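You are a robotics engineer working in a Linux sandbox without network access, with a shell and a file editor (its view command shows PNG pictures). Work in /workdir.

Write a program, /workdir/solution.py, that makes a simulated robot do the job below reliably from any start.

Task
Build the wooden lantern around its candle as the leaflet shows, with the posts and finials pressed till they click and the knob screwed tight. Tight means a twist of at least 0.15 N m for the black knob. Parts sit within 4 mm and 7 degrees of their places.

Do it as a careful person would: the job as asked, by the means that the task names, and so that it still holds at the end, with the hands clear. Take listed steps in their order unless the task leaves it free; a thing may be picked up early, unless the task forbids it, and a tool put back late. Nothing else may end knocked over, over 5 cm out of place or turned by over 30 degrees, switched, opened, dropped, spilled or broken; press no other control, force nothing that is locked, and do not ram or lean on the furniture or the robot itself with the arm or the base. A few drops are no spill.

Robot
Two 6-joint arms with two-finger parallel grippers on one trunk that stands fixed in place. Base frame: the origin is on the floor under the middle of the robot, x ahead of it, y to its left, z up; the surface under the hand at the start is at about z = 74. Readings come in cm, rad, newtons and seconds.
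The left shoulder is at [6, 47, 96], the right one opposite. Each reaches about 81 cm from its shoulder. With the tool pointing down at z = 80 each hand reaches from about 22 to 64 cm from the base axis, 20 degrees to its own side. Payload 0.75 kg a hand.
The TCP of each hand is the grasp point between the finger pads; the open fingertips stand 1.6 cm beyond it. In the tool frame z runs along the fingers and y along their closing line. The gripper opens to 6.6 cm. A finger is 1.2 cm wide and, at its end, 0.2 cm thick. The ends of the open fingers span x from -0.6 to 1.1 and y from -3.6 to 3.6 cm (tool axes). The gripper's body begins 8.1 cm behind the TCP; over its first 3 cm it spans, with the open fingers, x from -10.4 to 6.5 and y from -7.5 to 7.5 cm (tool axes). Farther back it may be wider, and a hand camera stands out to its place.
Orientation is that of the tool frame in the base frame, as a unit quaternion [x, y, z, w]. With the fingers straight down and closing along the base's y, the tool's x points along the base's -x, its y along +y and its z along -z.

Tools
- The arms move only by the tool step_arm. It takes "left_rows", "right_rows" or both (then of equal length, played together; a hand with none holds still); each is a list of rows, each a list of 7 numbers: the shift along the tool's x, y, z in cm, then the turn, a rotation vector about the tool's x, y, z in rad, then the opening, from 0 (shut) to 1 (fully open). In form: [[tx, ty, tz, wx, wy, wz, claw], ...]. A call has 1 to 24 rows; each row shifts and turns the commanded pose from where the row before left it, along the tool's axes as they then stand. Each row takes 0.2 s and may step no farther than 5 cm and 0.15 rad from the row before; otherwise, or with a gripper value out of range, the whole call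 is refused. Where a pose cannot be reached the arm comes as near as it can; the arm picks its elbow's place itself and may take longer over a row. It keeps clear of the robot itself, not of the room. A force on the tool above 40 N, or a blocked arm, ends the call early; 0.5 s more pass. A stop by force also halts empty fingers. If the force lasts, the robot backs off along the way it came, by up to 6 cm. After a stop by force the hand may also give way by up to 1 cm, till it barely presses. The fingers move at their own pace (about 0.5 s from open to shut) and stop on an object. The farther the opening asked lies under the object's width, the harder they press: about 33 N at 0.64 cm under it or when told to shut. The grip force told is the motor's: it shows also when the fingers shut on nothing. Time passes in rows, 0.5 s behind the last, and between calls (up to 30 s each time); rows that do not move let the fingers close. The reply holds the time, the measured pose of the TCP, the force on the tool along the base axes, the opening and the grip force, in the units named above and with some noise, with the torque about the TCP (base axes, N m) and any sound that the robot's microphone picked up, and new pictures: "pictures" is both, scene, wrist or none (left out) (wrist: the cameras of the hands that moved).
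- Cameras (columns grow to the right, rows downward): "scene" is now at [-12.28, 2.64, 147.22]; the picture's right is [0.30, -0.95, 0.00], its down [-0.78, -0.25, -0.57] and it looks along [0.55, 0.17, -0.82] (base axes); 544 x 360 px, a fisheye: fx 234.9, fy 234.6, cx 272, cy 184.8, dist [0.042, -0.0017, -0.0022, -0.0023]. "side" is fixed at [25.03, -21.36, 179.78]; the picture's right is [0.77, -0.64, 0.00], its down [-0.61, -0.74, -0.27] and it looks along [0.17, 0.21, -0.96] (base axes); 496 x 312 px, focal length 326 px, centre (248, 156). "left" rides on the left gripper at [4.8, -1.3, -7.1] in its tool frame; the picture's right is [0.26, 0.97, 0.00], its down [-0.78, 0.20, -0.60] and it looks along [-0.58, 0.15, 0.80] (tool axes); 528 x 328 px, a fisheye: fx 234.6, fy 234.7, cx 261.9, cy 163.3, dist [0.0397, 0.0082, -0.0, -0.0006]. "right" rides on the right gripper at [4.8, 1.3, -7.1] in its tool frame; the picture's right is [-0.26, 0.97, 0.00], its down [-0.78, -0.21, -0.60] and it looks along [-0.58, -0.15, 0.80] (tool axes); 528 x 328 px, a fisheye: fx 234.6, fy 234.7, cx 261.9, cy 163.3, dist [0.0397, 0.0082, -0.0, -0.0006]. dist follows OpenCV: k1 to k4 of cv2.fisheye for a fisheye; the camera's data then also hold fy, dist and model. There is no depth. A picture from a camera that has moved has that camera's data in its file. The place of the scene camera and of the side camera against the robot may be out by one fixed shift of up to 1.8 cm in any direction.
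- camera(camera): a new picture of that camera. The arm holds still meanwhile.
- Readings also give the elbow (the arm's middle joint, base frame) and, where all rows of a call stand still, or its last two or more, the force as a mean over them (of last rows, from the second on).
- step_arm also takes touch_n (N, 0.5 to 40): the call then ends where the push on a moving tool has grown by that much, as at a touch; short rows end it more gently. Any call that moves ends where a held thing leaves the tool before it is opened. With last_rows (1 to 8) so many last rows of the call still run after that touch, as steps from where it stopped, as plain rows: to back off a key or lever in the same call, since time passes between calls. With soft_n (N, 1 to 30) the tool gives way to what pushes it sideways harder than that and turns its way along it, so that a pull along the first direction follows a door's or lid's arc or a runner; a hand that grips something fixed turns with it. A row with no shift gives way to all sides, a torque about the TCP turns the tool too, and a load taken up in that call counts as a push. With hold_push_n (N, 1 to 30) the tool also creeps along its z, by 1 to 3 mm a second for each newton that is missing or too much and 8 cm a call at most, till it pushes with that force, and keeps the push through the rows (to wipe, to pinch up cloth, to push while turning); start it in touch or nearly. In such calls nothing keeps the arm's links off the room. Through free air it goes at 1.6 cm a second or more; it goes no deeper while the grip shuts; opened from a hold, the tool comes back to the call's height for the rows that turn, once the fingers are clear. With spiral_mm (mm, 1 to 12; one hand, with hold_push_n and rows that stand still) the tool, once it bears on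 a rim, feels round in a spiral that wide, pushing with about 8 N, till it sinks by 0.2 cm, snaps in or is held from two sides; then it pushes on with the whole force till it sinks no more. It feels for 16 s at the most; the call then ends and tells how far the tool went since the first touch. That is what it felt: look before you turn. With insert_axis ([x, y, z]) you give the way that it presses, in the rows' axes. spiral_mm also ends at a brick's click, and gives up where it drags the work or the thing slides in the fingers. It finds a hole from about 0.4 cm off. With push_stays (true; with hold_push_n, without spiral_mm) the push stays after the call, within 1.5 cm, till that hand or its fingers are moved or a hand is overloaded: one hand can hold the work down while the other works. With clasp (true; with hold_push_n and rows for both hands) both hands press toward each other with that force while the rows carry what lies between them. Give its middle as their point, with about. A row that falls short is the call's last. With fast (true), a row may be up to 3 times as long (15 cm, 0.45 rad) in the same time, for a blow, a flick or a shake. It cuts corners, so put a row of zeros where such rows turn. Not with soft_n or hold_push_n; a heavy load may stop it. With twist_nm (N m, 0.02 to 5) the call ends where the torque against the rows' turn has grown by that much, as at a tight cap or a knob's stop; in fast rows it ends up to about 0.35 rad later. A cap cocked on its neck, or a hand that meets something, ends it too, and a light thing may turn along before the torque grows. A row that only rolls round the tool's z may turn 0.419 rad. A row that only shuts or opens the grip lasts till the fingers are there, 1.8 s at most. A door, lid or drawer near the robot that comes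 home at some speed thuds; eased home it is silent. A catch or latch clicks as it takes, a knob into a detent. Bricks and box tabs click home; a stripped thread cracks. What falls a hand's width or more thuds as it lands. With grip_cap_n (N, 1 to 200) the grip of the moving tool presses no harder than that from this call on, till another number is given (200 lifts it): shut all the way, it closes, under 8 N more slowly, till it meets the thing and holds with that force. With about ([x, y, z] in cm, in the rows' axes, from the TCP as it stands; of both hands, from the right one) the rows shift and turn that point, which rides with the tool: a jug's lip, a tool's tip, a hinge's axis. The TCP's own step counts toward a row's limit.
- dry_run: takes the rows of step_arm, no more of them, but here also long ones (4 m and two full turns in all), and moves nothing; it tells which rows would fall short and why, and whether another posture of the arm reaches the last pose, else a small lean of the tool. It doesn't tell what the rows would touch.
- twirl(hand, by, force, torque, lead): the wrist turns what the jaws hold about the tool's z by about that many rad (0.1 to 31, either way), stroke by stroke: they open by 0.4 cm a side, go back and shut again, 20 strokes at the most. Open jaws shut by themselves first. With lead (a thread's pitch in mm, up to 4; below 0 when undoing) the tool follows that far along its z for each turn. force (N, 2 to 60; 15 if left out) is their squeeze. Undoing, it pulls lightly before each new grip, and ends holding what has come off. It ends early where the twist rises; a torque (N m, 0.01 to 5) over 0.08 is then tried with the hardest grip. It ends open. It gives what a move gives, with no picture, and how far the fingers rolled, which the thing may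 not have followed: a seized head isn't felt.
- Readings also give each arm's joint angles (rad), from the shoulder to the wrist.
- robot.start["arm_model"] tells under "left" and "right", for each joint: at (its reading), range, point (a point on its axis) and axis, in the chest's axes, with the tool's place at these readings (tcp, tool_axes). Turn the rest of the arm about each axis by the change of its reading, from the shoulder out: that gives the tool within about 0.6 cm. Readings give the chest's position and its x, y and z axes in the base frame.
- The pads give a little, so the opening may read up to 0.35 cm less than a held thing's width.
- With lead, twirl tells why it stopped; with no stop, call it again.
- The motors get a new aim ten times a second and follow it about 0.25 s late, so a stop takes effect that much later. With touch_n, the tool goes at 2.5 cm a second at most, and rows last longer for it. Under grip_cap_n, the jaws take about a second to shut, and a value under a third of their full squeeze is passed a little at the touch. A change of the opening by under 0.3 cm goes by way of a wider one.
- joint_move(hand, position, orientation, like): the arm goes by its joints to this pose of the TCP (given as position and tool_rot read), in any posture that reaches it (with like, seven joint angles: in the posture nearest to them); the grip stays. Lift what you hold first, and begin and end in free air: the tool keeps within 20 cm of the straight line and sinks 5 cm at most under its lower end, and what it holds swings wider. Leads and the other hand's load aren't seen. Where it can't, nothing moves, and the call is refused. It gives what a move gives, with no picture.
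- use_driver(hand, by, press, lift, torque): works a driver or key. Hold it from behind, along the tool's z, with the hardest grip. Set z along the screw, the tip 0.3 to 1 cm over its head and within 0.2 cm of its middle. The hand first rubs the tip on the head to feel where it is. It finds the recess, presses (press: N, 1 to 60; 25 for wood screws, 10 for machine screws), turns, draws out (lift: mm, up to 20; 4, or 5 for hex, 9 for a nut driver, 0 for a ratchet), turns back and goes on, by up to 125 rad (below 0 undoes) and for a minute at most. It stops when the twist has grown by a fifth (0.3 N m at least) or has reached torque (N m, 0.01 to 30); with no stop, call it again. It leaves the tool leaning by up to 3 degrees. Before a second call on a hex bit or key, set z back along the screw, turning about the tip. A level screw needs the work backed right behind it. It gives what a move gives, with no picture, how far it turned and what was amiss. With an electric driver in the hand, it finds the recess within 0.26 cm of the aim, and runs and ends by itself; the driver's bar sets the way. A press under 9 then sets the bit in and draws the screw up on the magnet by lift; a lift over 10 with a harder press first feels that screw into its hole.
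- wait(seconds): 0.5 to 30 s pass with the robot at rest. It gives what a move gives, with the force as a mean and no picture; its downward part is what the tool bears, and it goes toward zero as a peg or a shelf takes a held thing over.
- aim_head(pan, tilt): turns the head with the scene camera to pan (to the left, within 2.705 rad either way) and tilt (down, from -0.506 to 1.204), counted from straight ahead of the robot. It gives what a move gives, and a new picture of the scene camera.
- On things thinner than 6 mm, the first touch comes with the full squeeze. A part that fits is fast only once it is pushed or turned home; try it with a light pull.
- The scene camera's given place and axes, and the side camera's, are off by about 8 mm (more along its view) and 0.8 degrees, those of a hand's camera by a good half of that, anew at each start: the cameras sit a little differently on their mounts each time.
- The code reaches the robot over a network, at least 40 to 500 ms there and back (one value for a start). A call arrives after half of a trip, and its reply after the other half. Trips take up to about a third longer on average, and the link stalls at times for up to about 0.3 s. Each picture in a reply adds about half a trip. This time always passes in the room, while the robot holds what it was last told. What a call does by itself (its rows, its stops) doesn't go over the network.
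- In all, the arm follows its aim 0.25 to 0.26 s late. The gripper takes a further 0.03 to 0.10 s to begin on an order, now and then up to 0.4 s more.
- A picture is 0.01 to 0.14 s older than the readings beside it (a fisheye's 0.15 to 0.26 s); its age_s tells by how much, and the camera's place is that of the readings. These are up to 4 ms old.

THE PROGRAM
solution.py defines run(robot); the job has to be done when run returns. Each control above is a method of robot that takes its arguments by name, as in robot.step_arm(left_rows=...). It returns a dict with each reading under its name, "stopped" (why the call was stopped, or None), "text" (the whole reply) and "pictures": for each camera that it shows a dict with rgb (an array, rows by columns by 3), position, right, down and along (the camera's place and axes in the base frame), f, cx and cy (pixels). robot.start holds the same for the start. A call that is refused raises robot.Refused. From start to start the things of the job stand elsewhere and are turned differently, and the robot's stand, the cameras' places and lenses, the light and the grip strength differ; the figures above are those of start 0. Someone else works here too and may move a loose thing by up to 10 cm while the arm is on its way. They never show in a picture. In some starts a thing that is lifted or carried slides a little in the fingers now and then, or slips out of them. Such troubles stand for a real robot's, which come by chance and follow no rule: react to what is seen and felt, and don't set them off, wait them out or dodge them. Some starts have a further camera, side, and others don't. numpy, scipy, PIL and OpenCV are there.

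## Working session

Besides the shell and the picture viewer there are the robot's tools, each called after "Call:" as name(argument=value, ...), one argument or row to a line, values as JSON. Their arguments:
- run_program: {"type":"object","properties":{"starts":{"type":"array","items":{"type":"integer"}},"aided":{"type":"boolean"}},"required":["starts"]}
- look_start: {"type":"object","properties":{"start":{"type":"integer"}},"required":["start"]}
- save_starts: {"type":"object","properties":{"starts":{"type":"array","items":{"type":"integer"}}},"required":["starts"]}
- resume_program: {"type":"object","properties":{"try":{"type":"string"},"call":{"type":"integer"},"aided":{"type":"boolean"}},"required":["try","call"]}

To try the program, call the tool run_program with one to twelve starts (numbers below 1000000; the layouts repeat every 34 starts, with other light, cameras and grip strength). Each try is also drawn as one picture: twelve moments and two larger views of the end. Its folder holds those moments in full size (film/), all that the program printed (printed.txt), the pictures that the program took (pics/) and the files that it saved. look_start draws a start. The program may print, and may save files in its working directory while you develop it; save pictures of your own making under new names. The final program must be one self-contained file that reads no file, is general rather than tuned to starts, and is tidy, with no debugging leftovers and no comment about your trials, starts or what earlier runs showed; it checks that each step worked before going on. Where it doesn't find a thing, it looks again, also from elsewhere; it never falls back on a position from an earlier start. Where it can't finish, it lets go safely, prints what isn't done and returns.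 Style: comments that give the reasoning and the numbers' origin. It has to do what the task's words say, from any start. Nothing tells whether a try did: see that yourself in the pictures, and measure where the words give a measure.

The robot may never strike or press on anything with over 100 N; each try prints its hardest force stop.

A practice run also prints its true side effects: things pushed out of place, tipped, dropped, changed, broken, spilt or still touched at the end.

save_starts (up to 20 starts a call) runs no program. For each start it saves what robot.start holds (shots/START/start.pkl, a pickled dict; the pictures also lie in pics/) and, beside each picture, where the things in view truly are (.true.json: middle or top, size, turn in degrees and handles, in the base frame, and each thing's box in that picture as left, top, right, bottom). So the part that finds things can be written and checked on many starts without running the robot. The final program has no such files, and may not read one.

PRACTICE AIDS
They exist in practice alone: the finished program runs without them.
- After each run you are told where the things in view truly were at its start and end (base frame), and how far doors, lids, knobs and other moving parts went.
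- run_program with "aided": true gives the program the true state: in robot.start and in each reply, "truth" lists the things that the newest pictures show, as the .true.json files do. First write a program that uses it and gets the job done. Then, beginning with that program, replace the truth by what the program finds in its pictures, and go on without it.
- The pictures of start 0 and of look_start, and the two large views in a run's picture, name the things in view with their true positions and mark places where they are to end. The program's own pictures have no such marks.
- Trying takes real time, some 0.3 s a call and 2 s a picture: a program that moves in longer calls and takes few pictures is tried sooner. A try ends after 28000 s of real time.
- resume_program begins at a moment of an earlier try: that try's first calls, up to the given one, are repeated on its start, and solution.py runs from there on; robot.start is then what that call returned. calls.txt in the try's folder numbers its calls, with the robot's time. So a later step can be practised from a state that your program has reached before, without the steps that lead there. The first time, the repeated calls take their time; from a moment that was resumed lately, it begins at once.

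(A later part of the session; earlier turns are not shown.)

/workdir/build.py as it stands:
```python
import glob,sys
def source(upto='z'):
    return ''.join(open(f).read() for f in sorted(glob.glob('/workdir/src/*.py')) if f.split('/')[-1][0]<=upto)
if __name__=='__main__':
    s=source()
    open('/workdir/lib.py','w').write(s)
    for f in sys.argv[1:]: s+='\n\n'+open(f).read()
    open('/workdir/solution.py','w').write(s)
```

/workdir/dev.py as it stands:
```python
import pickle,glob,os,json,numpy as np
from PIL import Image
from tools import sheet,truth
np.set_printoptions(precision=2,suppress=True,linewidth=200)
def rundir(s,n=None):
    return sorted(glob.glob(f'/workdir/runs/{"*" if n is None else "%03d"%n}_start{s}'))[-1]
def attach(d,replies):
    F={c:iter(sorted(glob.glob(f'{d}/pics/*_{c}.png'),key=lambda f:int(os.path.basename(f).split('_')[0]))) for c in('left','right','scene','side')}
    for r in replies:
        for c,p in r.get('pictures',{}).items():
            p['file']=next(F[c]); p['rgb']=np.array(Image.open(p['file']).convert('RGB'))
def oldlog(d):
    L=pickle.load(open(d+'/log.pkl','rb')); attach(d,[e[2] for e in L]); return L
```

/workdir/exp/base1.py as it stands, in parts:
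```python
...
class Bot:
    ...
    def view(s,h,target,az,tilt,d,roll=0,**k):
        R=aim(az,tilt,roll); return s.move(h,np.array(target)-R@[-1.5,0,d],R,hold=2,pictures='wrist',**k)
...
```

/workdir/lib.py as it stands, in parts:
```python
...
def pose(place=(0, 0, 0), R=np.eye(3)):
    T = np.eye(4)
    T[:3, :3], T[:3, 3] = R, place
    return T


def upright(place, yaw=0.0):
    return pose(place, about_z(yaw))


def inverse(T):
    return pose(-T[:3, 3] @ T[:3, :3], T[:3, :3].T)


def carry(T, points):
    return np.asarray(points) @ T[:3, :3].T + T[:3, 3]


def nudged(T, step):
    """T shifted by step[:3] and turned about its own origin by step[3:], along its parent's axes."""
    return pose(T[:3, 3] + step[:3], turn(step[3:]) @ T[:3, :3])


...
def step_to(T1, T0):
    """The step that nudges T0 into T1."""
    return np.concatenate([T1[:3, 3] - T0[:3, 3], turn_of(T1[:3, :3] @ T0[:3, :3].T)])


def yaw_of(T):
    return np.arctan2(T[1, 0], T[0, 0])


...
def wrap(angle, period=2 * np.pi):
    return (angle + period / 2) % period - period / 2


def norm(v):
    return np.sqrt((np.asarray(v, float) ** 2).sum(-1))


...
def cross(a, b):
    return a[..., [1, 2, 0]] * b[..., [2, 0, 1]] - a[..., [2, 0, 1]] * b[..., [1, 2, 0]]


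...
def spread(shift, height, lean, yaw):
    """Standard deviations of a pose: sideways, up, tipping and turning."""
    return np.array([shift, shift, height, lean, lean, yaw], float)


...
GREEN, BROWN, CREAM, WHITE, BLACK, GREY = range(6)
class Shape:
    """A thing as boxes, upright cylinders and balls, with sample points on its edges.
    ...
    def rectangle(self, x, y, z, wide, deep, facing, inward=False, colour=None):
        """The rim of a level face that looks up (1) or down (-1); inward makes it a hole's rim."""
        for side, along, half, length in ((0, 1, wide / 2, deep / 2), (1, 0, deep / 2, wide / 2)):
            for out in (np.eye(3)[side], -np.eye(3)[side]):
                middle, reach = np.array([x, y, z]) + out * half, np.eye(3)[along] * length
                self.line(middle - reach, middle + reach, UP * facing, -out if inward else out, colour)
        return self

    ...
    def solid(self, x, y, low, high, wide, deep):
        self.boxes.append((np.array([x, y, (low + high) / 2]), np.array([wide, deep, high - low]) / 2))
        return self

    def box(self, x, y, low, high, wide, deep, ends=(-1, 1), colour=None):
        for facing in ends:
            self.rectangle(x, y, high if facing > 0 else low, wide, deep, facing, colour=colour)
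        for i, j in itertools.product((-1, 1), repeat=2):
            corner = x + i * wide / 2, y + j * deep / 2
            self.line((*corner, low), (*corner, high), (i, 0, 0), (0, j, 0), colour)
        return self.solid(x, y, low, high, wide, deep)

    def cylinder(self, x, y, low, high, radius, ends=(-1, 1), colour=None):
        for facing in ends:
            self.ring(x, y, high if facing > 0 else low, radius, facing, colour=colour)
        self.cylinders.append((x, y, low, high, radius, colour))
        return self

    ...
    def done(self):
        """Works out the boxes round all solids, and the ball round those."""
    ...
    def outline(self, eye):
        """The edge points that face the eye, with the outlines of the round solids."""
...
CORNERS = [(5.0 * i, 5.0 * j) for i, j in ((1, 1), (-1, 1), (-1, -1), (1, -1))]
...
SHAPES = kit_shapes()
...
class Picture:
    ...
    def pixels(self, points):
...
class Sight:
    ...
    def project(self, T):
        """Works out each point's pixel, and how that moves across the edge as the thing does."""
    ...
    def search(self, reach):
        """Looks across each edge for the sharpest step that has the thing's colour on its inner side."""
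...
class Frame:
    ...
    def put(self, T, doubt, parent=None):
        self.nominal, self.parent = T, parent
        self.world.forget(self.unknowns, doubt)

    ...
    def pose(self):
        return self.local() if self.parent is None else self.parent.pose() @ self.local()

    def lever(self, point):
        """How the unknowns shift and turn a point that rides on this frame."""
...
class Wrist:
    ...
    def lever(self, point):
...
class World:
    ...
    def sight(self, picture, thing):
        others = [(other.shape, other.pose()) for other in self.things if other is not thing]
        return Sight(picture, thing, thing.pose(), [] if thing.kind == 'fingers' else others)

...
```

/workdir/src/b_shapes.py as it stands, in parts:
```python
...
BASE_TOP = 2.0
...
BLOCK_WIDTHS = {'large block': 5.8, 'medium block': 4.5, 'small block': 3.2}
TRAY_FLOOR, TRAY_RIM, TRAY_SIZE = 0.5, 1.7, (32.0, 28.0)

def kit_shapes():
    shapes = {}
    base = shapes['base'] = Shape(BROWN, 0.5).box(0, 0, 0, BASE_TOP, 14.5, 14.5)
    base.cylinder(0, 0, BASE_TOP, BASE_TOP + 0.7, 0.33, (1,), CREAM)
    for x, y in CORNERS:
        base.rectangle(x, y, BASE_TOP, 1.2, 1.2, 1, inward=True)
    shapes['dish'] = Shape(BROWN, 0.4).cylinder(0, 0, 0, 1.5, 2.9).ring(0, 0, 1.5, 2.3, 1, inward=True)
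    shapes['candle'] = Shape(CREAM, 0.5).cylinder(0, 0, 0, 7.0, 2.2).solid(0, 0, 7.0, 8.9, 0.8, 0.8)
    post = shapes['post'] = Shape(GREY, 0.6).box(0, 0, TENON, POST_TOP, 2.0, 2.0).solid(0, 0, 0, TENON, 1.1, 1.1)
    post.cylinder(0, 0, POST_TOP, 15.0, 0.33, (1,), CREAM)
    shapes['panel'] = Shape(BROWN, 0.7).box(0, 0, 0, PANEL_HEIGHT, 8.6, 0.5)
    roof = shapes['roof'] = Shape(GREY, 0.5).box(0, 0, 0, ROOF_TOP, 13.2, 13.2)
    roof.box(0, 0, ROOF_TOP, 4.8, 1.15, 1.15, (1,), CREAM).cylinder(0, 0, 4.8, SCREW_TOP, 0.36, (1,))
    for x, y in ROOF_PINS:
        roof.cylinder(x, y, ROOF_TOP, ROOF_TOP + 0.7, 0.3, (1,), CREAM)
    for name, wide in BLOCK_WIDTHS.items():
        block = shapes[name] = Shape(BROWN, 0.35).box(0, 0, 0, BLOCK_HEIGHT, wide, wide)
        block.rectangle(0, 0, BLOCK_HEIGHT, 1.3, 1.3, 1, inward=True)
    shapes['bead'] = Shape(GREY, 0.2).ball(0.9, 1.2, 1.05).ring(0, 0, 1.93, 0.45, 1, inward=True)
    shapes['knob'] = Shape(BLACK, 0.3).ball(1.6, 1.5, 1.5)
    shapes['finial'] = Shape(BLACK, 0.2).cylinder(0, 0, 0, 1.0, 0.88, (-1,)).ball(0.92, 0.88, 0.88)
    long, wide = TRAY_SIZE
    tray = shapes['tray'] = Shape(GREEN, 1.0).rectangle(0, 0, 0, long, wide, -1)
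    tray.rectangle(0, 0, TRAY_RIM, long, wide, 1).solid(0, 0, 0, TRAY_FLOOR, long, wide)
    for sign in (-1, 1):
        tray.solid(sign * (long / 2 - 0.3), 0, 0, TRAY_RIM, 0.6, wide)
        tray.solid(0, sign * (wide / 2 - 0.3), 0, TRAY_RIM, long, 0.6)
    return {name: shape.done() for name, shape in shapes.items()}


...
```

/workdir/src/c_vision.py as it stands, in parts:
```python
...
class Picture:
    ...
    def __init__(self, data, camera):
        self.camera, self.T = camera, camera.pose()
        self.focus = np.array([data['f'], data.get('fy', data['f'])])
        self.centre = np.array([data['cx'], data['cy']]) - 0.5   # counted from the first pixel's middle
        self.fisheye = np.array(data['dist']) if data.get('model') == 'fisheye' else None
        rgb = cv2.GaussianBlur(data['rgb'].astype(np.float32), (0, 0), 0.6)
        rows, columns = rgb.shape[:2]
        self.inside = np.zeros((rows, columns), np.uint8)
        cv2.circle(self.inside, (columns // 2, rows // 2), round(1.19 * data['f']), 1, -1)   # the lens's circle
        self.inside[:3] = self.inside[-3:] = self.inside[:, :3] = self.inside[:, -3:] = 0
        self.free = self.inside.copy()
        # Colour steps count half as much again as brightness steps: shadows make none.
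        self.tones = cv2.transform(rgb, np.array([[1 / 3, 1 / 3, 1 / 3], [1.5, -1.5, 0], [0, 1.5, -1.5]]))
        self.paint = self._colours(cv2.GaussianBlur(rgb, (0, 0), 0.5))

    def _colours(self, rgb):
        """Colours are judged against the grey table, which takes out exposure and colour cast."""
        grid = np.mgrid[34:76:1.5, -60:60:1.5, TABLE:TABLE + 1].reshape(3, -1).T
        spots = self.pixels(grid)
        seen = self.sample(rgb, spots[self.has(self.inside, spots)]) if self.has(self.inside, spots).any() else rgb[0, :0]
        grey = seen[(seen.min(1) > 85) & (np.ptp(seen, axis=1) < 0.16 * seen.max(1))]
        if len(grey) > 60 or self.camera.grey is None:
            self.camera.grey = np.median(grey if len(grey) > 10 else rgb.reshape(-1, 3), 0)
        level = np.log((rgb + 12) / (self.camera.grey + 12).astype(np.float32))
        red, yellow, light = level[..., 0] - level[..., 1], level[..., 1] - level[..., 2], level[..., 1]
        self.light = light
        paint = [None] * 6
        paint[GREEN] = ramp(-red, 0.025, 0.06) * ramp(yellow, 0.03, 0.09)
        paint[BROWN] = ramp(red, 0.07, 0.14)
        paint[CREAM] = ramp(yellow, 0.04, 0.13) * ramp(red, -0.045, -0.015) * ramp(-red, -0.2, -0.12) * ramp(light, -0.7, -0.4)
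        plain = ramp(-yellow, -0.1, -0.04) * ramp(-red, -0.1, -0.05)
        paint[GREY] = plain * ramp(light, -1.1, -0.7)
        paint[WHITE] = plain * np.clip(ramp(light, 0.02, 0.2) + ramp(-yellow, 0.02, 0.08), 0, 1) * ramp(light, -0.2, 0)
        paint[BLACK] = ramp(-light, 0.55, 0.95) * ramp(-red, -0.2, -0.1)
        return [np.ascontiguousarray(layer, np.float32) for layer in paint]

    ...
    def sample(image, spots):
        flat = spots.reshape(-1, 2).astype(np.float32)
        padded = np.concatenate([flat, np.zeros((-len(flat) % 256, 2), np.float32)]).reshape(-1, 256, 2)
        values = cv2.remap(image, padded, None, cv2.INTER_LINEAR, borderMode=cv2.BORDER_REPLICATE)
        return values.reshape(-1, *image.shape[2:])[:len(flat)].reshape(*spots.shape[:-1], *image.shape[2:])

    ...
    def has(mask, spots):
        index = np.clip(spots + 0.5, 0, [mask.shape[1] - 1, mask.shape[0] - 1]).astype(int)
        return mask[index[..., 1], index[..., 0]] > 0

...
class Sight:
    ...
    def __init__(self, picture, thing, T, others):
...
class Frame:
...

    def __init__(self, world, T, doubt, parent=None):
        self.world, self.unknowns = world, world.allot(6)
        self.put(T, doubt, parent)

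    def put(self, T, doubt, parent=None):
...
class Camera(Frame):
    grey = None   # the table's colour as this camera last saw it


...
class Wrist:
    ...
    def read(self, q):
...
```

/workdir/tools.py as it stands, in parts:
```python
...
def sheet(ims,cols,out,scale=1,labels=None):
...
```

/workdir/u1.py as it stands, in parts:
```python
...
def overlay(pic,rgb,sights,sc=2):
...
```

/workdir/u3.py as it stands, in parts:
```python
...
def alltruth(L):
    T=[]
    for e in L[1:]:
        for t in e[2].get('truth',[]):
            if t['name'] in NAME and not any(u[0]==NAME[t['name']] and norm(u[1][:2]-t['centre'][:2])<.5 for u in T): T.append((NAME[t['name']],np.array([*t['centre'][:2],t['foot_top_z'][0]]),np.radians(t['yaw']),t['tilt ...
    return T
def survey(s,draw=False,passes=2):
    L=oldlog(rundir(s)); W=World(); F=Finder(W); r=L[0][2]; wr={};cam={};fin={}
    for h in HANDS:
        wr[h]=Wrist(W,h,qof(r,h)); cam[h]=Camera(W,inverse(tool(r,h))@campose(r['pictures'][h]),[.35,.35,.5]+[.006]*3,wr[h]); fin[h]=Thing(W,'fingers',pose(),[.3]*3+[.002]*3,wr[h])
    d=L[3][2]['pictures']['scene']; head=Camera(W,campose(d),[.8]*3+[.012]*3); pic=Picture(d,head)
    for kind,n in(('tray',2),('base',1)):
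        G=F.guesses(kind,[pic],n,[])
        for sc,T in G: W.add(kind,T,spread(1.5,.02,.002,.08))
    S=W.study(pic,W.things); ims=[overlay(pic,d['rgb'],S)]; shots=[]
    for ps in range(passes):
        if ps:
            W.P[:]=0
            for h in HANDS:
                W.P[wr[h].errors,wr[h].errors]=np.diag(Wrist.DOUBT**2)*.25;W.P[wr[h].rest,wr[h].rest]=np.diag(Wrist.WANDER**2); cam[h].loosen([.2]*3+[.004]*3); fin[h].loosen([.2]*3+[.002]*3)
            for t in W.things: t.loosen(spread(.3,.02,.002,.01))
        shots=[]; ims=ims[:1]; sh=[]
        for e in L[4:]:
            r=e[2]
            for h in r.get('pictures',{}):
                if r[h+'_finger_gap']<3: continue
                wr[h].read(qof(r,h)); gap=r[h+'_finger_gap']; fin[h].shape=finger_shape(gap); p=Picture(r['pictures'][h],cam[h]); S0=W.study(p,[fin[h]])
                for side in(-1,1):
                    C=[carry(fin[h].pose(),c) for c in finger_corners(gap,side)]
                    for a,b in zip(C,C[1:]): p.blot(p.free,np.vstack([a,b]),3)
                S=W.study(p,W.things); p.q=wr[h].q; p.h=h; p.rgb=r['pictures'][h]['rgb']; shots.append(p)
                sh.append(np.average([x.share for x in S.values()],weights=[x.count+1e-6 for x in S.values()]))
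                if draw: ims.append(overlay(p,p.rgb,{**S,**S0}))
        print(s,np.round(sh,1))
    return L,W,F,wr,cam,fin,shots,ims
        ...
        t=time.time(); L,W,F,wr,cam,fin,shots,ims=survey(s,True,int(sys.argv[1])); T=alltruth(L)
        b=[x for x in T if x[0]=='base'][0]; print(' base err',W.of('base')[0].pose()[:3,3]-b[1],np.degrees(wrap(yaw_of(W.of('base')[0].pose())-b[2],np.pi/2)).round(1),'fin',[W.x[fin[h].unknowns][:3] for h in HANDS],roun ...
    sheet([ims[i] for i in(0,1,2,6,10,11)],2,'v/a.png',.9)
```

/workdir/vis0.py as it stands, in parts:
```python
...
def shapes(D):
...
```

```bash
cd /workdir; python - <<'EOF'
s=open('src/c_vision.py').read()
old=s[s.index("        seen = self.sample(rgb, spots[self.has"):s.index("        level = np.log((rgb + 12)")]
new='''        seen = self.sample(rgb, spots)[self.has(self.inside, spots)] + 1
        red, yellow = np.log(seen[:, 0] / seen[:, 1]), np.log(seen[:, 1] / seen[:, 2])
        grey = seen[(seen[:, 1] > 85) & (red > -0.045) & (red < 0.08) & (yellow > -0.08) & (yellow < 0.14)]
        if len(grey) > 60 or not self.camera.greys:
            self.camera.greys.append(np.median(grey if len(grey) > 10 else rgb.reshape(-1, 3), 0))
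        # The cast belongs to the camera, the brightness also to the view.
        greys = np.array(self.camera.greys)
        table = np.median(greys / greys[:, 1:2], 0) * np.sqrt(greys[-1, 1] * np.median(greys[:, 1]))
'''
s=s.replace(old,new).replace("(self.camera.grey + 12)","(table + 12)")
s=s.replace("""    grey = None   # the table's colour as this camera last saw it
""","""    def __init__(self, world, T, doubt, parent=None):
        super().__init__(world, T, doubt, parent)
        self.greys = []   # the table's colour in each of its pictures
""")
open('src/c_vision.py','w').write(s)
s=open('u3.py').read()
s=s.replace("round(time.time()-t,1))","round(time.time()-t,1),[(np.array(c.greys)[:,1].min().round(),np.array(c.greys)[:,1].max().round(),np.ptp(np.log(np.array(c.greys)/np.array(c.greys)[:,1:2]),axis=0)[[0,2]].round(2).tolist()) for c in cam.values()])")
open('u3.py','w').write(s)
EOF
export OMP_NUM_THREADS=1 OPENBLAS_NUM_THREADS=1; python u3.py 1 34 35 36 37 38 39 40 41 42 43 44 45 | sed 's/np.float32//g;s/array//g'
```

```text
34 [0.8 0.8 0.7 0.5 0.8 0.6 0.4 0.6 0.5 1.  0.7 0.7 0.8 0.8 0.8 0.6 0.5 0.5]
 base err [-0.16 -0.38  0.05] -0.7 fin [([-0.14,  0.07,  0.11]), ([0.01, 0.06, 0.03])] 2.2 [((188.0), (224.0), [0.009999999776482582, 0.009999999776482582]), ((151.0), (196.0), [0.009999999776482582, 0.009999999776482582])]
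35 [0.8 0.7 0.8 0.7 0.7 0.7 0.5 0.5 0.4 0.8 0.7 0.6 0.6 0.9 0.5 0.6 0.4 0.6]
 base err [-0.12 -0.12  0.04] -0.2 fin [([0.28, 0.08, 0.12]), ([ 0.03, -0.12, -0.26])] 1.9 [((179.0), (220.0), [0.009999999776482582, 0.009999999776482582]), ((188.0), (229.0), [0.0, 0.009999999776482582])]
36 [0.8 0.6 0.5 0.5 0.5 0.6 0.7 0.5 0.5 0.9 0.6 0.6 0.7 0.9 0.8 0.7 0.6 0.7]
 base err [0.15 0.52 0.04] 0.5 fin [([0.26, 0.04, 0.08]), ([ 0.06, -0.01, -0.04])] 1.7 [((164.0), (186.0), [0.009999999776482582, 0.009999999776482582]), ((156.0), (191.0), [0.0, 0.009999999776482582])]
37 [0.7 0.6 0.7 0.6 0.7 0.8 0.8 0.6 0.6 0.6 0.7 0.6 0.5 0.7 0.6 0.7 0.4 0.6]
 base err [-0.58 -1.12  0.06] -0.9 fin [([-0.  ,  0.13, -0.14]), ([-0.1 , -0.06,  0.08])] 1.7 [((169.0), (217.0), [0.0, 0.009999999776482582]), ((179.0), (192.0), [0.0, 0.009999999776482582])]
38 [0.9 0.6 0.5 0.5 0.6 0.4 0.5 0.4 0.3 0.7 0.3 0.5 0.5 0.4 0.6 0.4 0.4 0.4]
 base err [-0.88  1.03  0.01] -0.3 fin [([ 0.15,  0.13, -0.16]), ([-0.08, -0.56,  0.41])] 2.3 [((178.0), (208.0), [0.0, 0.0]), ((192.0), (217.0), [0.0, 0.0])]
39 [0.7 0.3 0.1 0.4 0.2 0.2 0.3 0.4 0.4 1.  0.7 0.6 0.7 0.7 0.6 0.9 0.6 0.7]
 base err [ 0.12 -0.68  0.02] 0.3 fin [([0.25, 0.37, 0.02]), ([ 0.02,  0.09, -0.07])] 1.9 [((173.0), (202.0), [0.0, 0.009999999776482582]), ((174.0), (211.0), [0.0, 0.009999999776482582])]
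40 [0.9 0.8 0.8 0.7 0.5 0.5 0.7 0.2 0.5 0.8 0.6 0.8 0.7 0.8 0.7 0.5 0.5 0.6]
 base err [0.61 0.03 0.04] -0.6 fin [([ 0.05,  0.21, -0.03]), ([ 0.12,  0.02, -0.12])] 2.0 [((175.0), (219.0), [0.009999999776482582, 0.009999999776482582]), ((178.0), (215.0), [0.009999999776482582, 0.009999999776482582])]
41 [0.8 0.9 0.7 0.4 0.7 0.5 0.5 0.5 0.4 1.  0.8 0.7 0.8 0.7 0.8 0.8 0.7 0.6]
 base err [ 0.61 -0.12  0.05] 0.2 fin [([ 0.07,  0.26, -0.31]), ([ 0.07, -0.01,  0.04])] 2.3 [((166.0), (199.0), [0.009999999776482582, 0.009999999776482582]), ((176.0), (219.0), [0.009999999776482582, 0.009999999776482582])]
42 [0.8 0.8 0.7 0.8 0.8 0.8 0.7 0.5 0.6 0.8 0.9 0.7 0.7 0.6 0.6 0.7 1.  0.9]
 base err [ 0.44 -0.6   0.07] -0.2 fin [([ 0.09,  0.18, -0.21]), ([-0.03, -0.03, -0.06])] 2.1 [((155.0), (190.0), [0.009999999776482582, 0.009999999776482582]), ((164.0), (188.0), [0.0, 0.009999999776482582])]
43 [0.7 0.6 0.8 0.7 0.9 0.8 0.7 0.7 0.7 0.8 0.7 0.7 0.8 0.8 0.8 0.6 0.8 0.7]
 base err [ 0.33 -0.37  0.05] -0.2 fin [([ 0.05,  0.15, -0.01]), ([ 0.14,  0.06, -0.22])] 2.1 [((195.0), (255.0), [0.029999999329447746, 0.029999999329447746]), ((153.0), (189.0), [0.0, 0.0])]
44 [0.8 0.4 0.5 0.5 0.5 0.4 0.5 0.4 0.4 0.7 0.7 0.7 0.8 0.7 0.7 0.8 0.6 0.6]
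 base err [-0.24 -0.54  0.  ] 0.2 fin [([ 0.29, -0.06,  0.03]), ([ 0.03, -0.01,  0.08])] 1.9 [((174.0), (213.0), [0.0, 0.0]), ((165.0), (201.0), [0.0, 0.0])]
45 [0.8 0.7 0.7 0.6 0.6 0.6 0.4 0.5 0.5 0.7 0.7 0.7 0.6 0.8 0.6 0.8 0.8 0.7]
 base err [-0.19 -0.36  0.06] -0.1 fin [([0.14, 0.13, 0.23]), ([ 0.07,  0.12, -0.28])] 1.7 [((191.0), (222.0), [0.0, 0.009999999776482582]), ((160.0), (184.0), [0.0, 0.0])]
```

```bash
cd /workdir; cat > dims.py <<'EOF'
from u1 import *
import lib
def dimfit(sets,makers,D,sig=.3,reach=3.,iters=5,fixed=(),camsig=(.1,.003),quiet=False):
    """sets: list of (World, pictures). makers: kind -> f(D). Adjusts D, pictures' T and things' poses."""
    keys=[k for k in D if k not in fixed]; n=len(keys); D0=dict(D)
    for W,pics in sets:
        for p in pics: p.T0=getattr(p,'T0',p.T.copy())
    for it in range(iters):
        for kind,f in makers.items(): SHAPES[kind]=f(D).done()
        pert={kind:[f({**D,k:D[k]+1e-4}).done() for k in keys] for kind,f in makers.items()}
        H0=np.eye(n)/sig**2; g0=H0@np.array([D0[k]-D[k] for k in keys]); back=[]; RR={}
        for W,pics in sets:
            for t in W.things: t.shape=SHAPES[t.kind]
            N=n+6*len(pics)+6*len(W.things); H=np.zeros((N,N)); g=np.zeros(N)
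            for i,p in enumerate(pics):
                a=slice(n+6*i,n+6*i+6); w=np.repeat(camsig,3)**-2.; H[a,a]+=np.diag(w); g[a]+=w*step_to(p.T0,p.T)
                for j,t in enumerate(W.things):
                    if not getattr(p,'sees',lambda t:True)(t): continue
                    s=W.sight(p,t)
                    if s.count<6: continue
                    T=t.pose(); s.project(T); s.search(reach); miss=((s.found-s.spots)*s.across).sum(1)
                    if (s.hit&(abs(miss)<1.5)).mean()<.3: continue
                    G=s.lever[:,:3]; X=carry(T,s.edges[:,:3]); J=np.zeros((s.count,N))
                    J[:,a]=-np.c_[G,cross(X-p.T[:3,3],G)]; b=n+6*len(pics)+6*j; J[:,b:b+6]=np.c_[G,cross(X-T[:3,3],G)]
                    if t.kind in makers:
                        eye=carry(inverse(T),p.T[:3,3]); E0=t.shape.outline(eye); idx=norm(s.edges[:,None,:6]-E0[None,:,:6]).argmin(1)
                        for k,sh in enumerate(pert[t.kind]):
                            E=sh.outline(eye)
                            if len(E)==len(E0): J[:,k]=(((E[idx,:3]-E0[idx,:3])/1e-4@T[:3,:3].T)*G).sum(1)
                    w=s.worth*s.hit/(1+(miss/1.)**2)**2/.7**2; H+=J.T@(J*w[:,None]); g+=J.T@(w*miss); RR.setdefault(t.kind,[]).append(np.where(s.hit,miss,9))
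            for j,t in enumerate(W.things):
                b=n+6*len(pics)+6*j; T=t.pose(); z=getattr(t,'z',None); w=spread(2,.005 if z else .3,.0005 if z else .1,.1)**-2; H[b:b+6,b:b+6]+=np.diag(w)
                if z: g[b:b+6]+=w*step_to(upright([*T[:2,3],z],yaw_of(T)),T)
            K=np.linalg.solve(H[n:,n:],np.c_[H[n:,:n],g[n:]]); H0+=H[:n,:n]-H[:n,n:]@K[:,:n]; g0+=g[:n]-H[:n,n:]@K[:,n]; back.append(K)
        d=np.linalg.solve(H0,g0)
        for k,x in zip(keys,d): D[k]+=x
        for (W,pics),K in zip(sets,back):
            e=(K[:,n]-K[:,:n]@d).reshape(-1,6)
            for p,x in zip(pics,e): p.T=nudged(p.T,x)
            for t,x in zip(W.things,e[len(pics):]): t.put(nudged(t.pose(),x),np.zeros(6))
    sd=np.sqrt(np.diag(np.linalg.inv(H0)))
    print(' '.join(f'{k}={D[k]:.2f}({s:.2f})' for k,s in zip(keys,sd))); print({k:(round(float(np.median(abs(np.concatenate(v)))),2),round(float(np.mean(abs(np.concatenate(v))<1.1)),2)) for k,v in RR.items()})
    return D
EOF
cat > u4.py <<'EOF'
from u3 import *
from dims import dimfit
sets=[]
for s in (34,35,36,41,42,43,45):
    L,W,F,wr,cam,fin,shots,ims=survey(s,False,2)
    for t in W.things: t.z=74
    sets.append((W,shots))
def tray(D):
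    t=Shape(GREEN,1.).rectangle(0,0,D['z0'],D['L0'],D['W0'],-1).rectangle(0,0,D['z1'],D['L1'],D['W1'],1).solid(0,0,0,.5,31,27)
    for sign in (-1, 1):
        t.solid(sign * (15.5 - 0.3), 0, 0, 1.5, 0.6, 27).solid(0, sign * (13.5 - 0.3), 0, 1.5, 31, 0.6)
    return t
def base(D):
    b=Shape(BROWN,.5).box(0,0,0,D['bh'],14.5,14.5).cylinder(0,0,D['bh'],D['bh']+D['peg'],D['pr'],(1,),CREAM)
    for x,y in CORNERS: b.rectangle(x*D['pitch']/10,y*D['pitch']/10,D['bh'],D['hole'],D['hole'],1,inward=True)
    return b
D=dict(z0=0,L0=32,W0=28,z1=1.7,L1=32,W1=28,bh=2.,peg=.7,pr=.33,pitch=10.,hole=1.2)
dimfit(sets,dict(tray=tray,base=base),D,reach=5.,camsig=(.3,.01)); dimfit(sets,dict(tray=tray,base=base),D,reach=3.,camsig=(.3,.01))
W,shots=sets[1]; ims=[]
for p in (shots[1],shots[6],shots[12],shots[15]):
    S={t:W.sight(p,t) for t in W.things}
    for t,x in S.items():
        if x.count: x.project(t.pose()); x.search(2.5)
    ims.append(overlay(p,p.rgb,S))
sheet(ims,2,'v/a.png',.9)
EOF
export OMP_NUM_THREADS=1 OPENBLAS_NUM_THREADS=1; time python u4.py | tail -4
```

```text
z0=-0.24(0.01) L0=31.77(0.02) W0=27.81(0.02) z1=1.08(0.01) L1=31.89(0.01) W1=27.93(0.02) bh=1.72(0.01) peg=0.73(0.02) pr=0.32(0.01) pitch=10.03(0.01) hole=1.20(0.01)
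{'tray': (0.25, 0.8), 'base': (0.22, 0.87)}
z0=-0.30(0.01) L0=31.74(0.02) W0=27.72(0.02) z1=1.06(0.01) L1=31.89(0.01) W1=27.92(0.02) bh=1.72(0.01) peg=0.73(0.02) pr=0.32(0.01) pitch=10.03(0.01) hole=1.20(0.01)
{'tray': (0.23, 0.85), 'base': (0.21, 0.89)}
real	0m44.315s
user	0m42.286s
sys	0m1.909s
```

View /workdir/v/a.png

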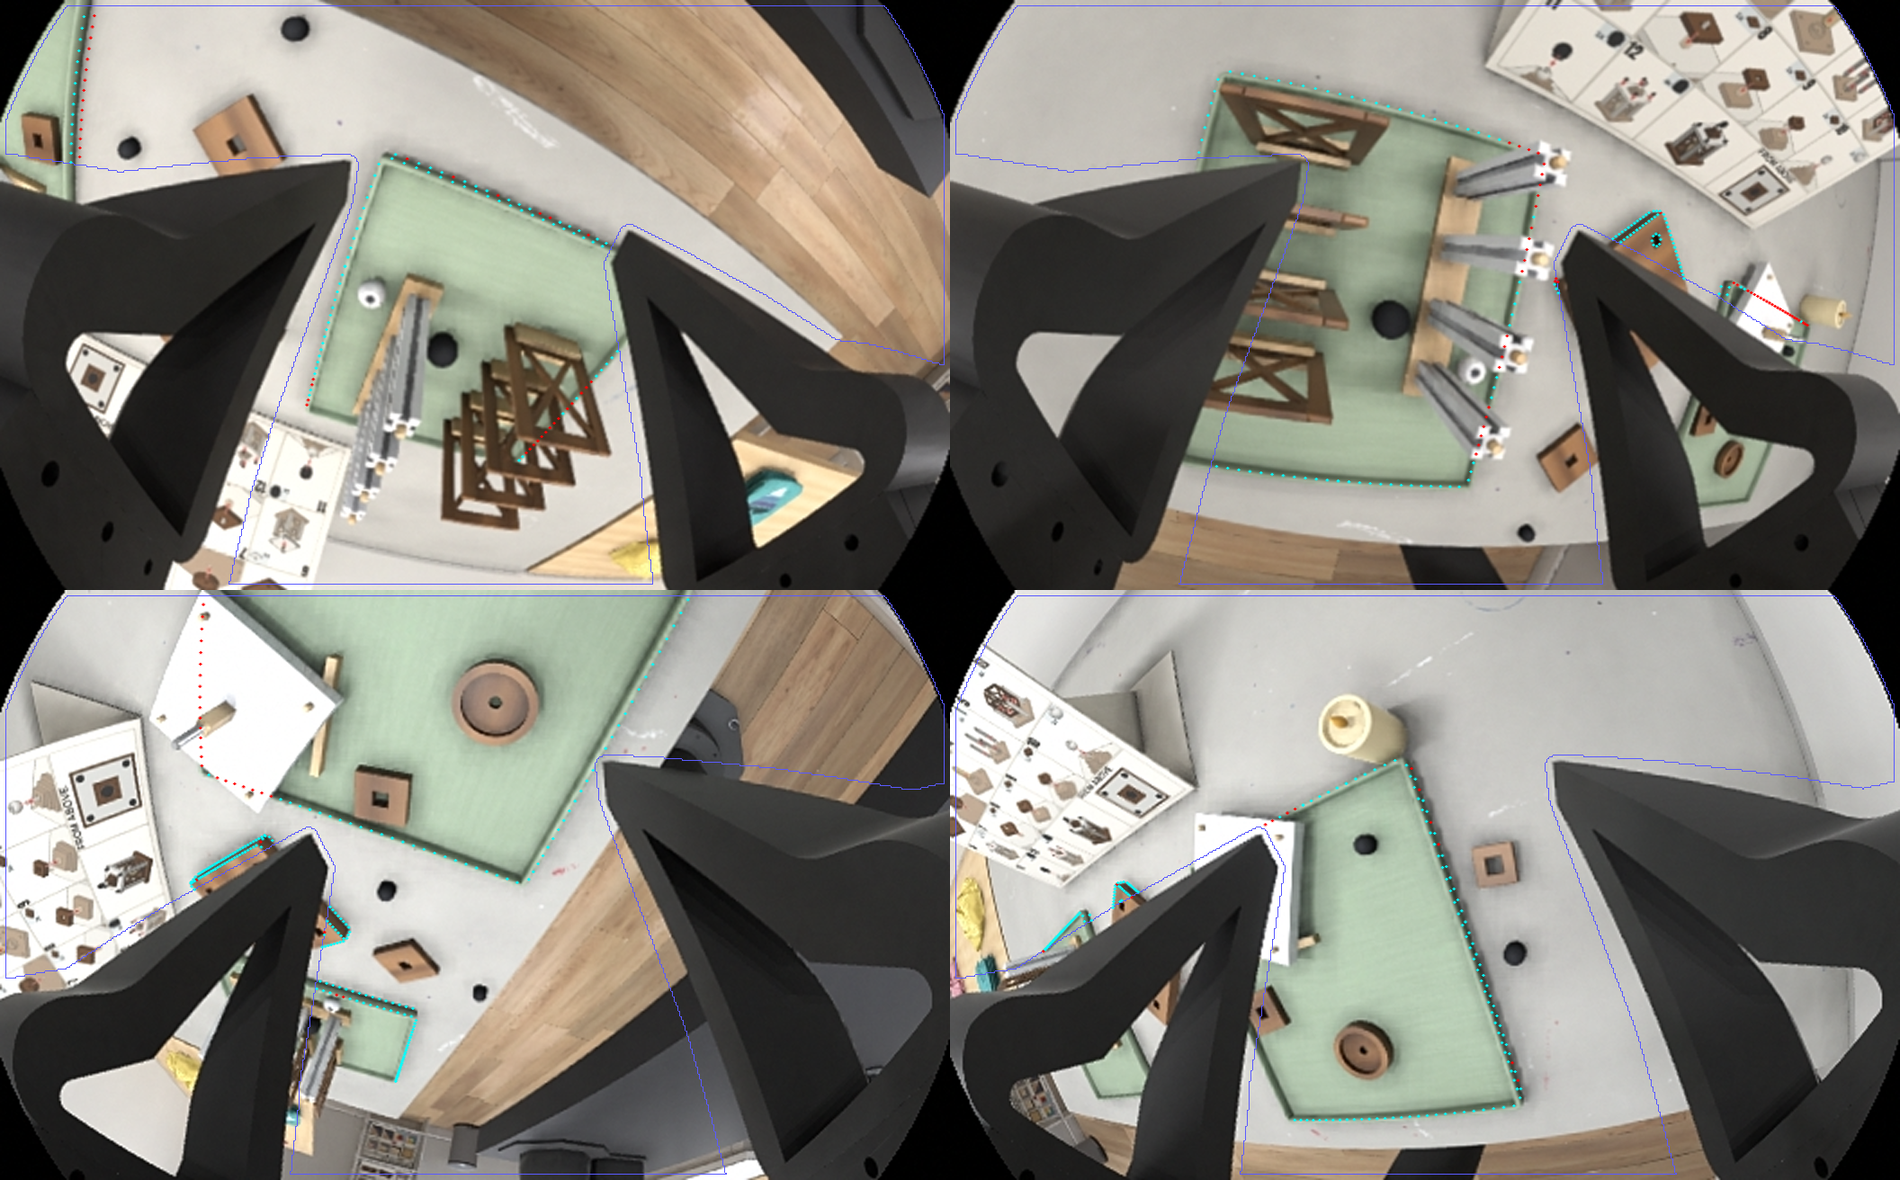

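```bash
cd /workdir; python - <<'EOF'
s=open('src/b_shapes.py').read()
s=s.replace("TRAY_FLOOR, TRAY_RIM, TRAY_SIZE = 0.5, 1.7, (32.0, 28.0)","TRAY_FLOOR, TRAY_RIM, TRAY_SIZE = 0.5, 1.5, (32.0, 28.0)")
s=s.replace("""    tray = shapes['tray'] = Shape(GREEN, 1.0).rectangle(0, 0, 0, long, wide, -1)
    tray.rectangle(0, 0, TRAY_RIM, long, wide, 1).solid(0, 0, 0, TRAY_FLOOR, long, wide)
    for sign in (-1, 1):
        tray.solid(sign * (long / 2 - 0.3), 0, 0, TRAY_RIM, 0.6, wide)
        tray.solid(0, sign * (wide / 2 - 0.3), 0, TRAY_RIM, long, 0.6)
""","""    tray = shapes['tray'] = Shape(GREEN, 1.0).rectangle(0, 0, 0, long - 0.25, wide - 0.25, -1)
    tray.rectangle(0, 0, TRAY_RIM - 0.15, long - 0.1, wide - 0.1, 1)   # the rim is rounded
    tray.solid(0, 0, 0, TRAY_FLOOR, long - 0.3, wide - 0.3)
    for sign in (-1, 1):
        tray.solid(sign * (long / 2 - 0.45), 0, 0, TRAY_RIM - 0.15, 0.6, wide - 0.3)
        tray.solid(0, sign * (wide / 2 - 0.45), 0, TRAY_RIM - 0.15, long - 0.3, 0.6)
""")
s=s.replace("Shape(BROWN, 0.5).box(0, 0, 0, BASE_TOP, 14.5, 14.5)","Shape(BROWN, 0.5).box(0, 0, 0.25, BASE_TOP, 14.5, 14.5)")
open('src/b_shapes.py','w').write(s)
s=open('u3.py').read()
s=s.replace("""        for sc,T in G: W.add(kind,T,spread(1.5,.02,.002,.08))
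""","""        for sc,T in sorted(G,key=lambda g:-g[1][1,3]): W.add(kind,upright(T[:3,3],wrap(yaw_of(T),np.pi)),spread(1.5,.02,.002,.08))
""").replace("for e in L[4:]:","for e in [L[i] for i in (9,7,6,10,5,11,4,8,12,20,18,17,21,16,22,15,19,23)]:")
s=s[:s.index(",[(np.array(c.greys)")]+")\n    sheet([ims[i] for i in(0,1,2,6,10,11)],2,'v/a.png',.9)\n"
open('u3.py','w').write(s)
EOF
cat > u5.py <<'EOF'
from u3 import *
def mosaic(shots,T,z,half=(17,15),cell=.06):
    g=np.mgrid[half[0]:-half[0]:-cell,half[1]:-half[1]:-cell,z:z+1][...,0].transpose(1,2,0); X=carry(T,g); acc=0;ws=0
    for p in shots:
        uv=p.pixels(X); way=p.T[:3,3]-X; w=(way[...,2]/norm(way))**40*p.has(p.free,uv); acc=acc+p.sample(p.rgb.astype(np.float32),uv)*w[...,None]; ws=ws+w
    im=(acc/(ws[...,None]+1e-30)).astype(np.uint8)
    for k in range(-15,16,5):
        im[::4,int((half[1]-k)/cell)%im.shape[1]]=(255,0,0); im[int((half[0]-k)/cell),::4]=(255,0,0)
    return im
if __name__=='__main__':
  ims=[]
  for s in (43,45,42,37):
    L,W,F,wr,cam,fin,shots,_=survey(s,False,1); T=alltruth(L)
    for t in W.of('tray'): ims.append(mosaic(shots,t.pose(),1.7))
  sheet([ims[i] for i in(0,2,1,3,5,7)],3,'v/a.png',1)
EOF
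export OMP_NUM_THREADS=1 OPENBLAS_NUM_THREADS=1; python u5.py
```

```text
43 [0.8 0.9 0.9 0.9 0.7 0.8 0.7 0.9 0.9 0.9 1.  0.8 0.8 0.8 0.8 0.7 0.8 0.8]
45 [0.8 0.9 0.9 0.8 0.9 0.9 0.8 0.9 0.9 0.9 0.9 0.9 0.9 0.9 0.7 0.9 1.  0.7]
42 [0.9 0.9 0.9 0.8 0.9 0.8 0.9 0.8 0.7 0.9 0.9 0.9 1.  0.9 0.9 0.8 0.9 0.9]
37 [0.7 0.6 0.7 0.9 0.6 0.6 0.9 0.6 0.6 0.6 0.7 0.8 0.8 0.8 0.6 0.7 0.9 0.7]
```

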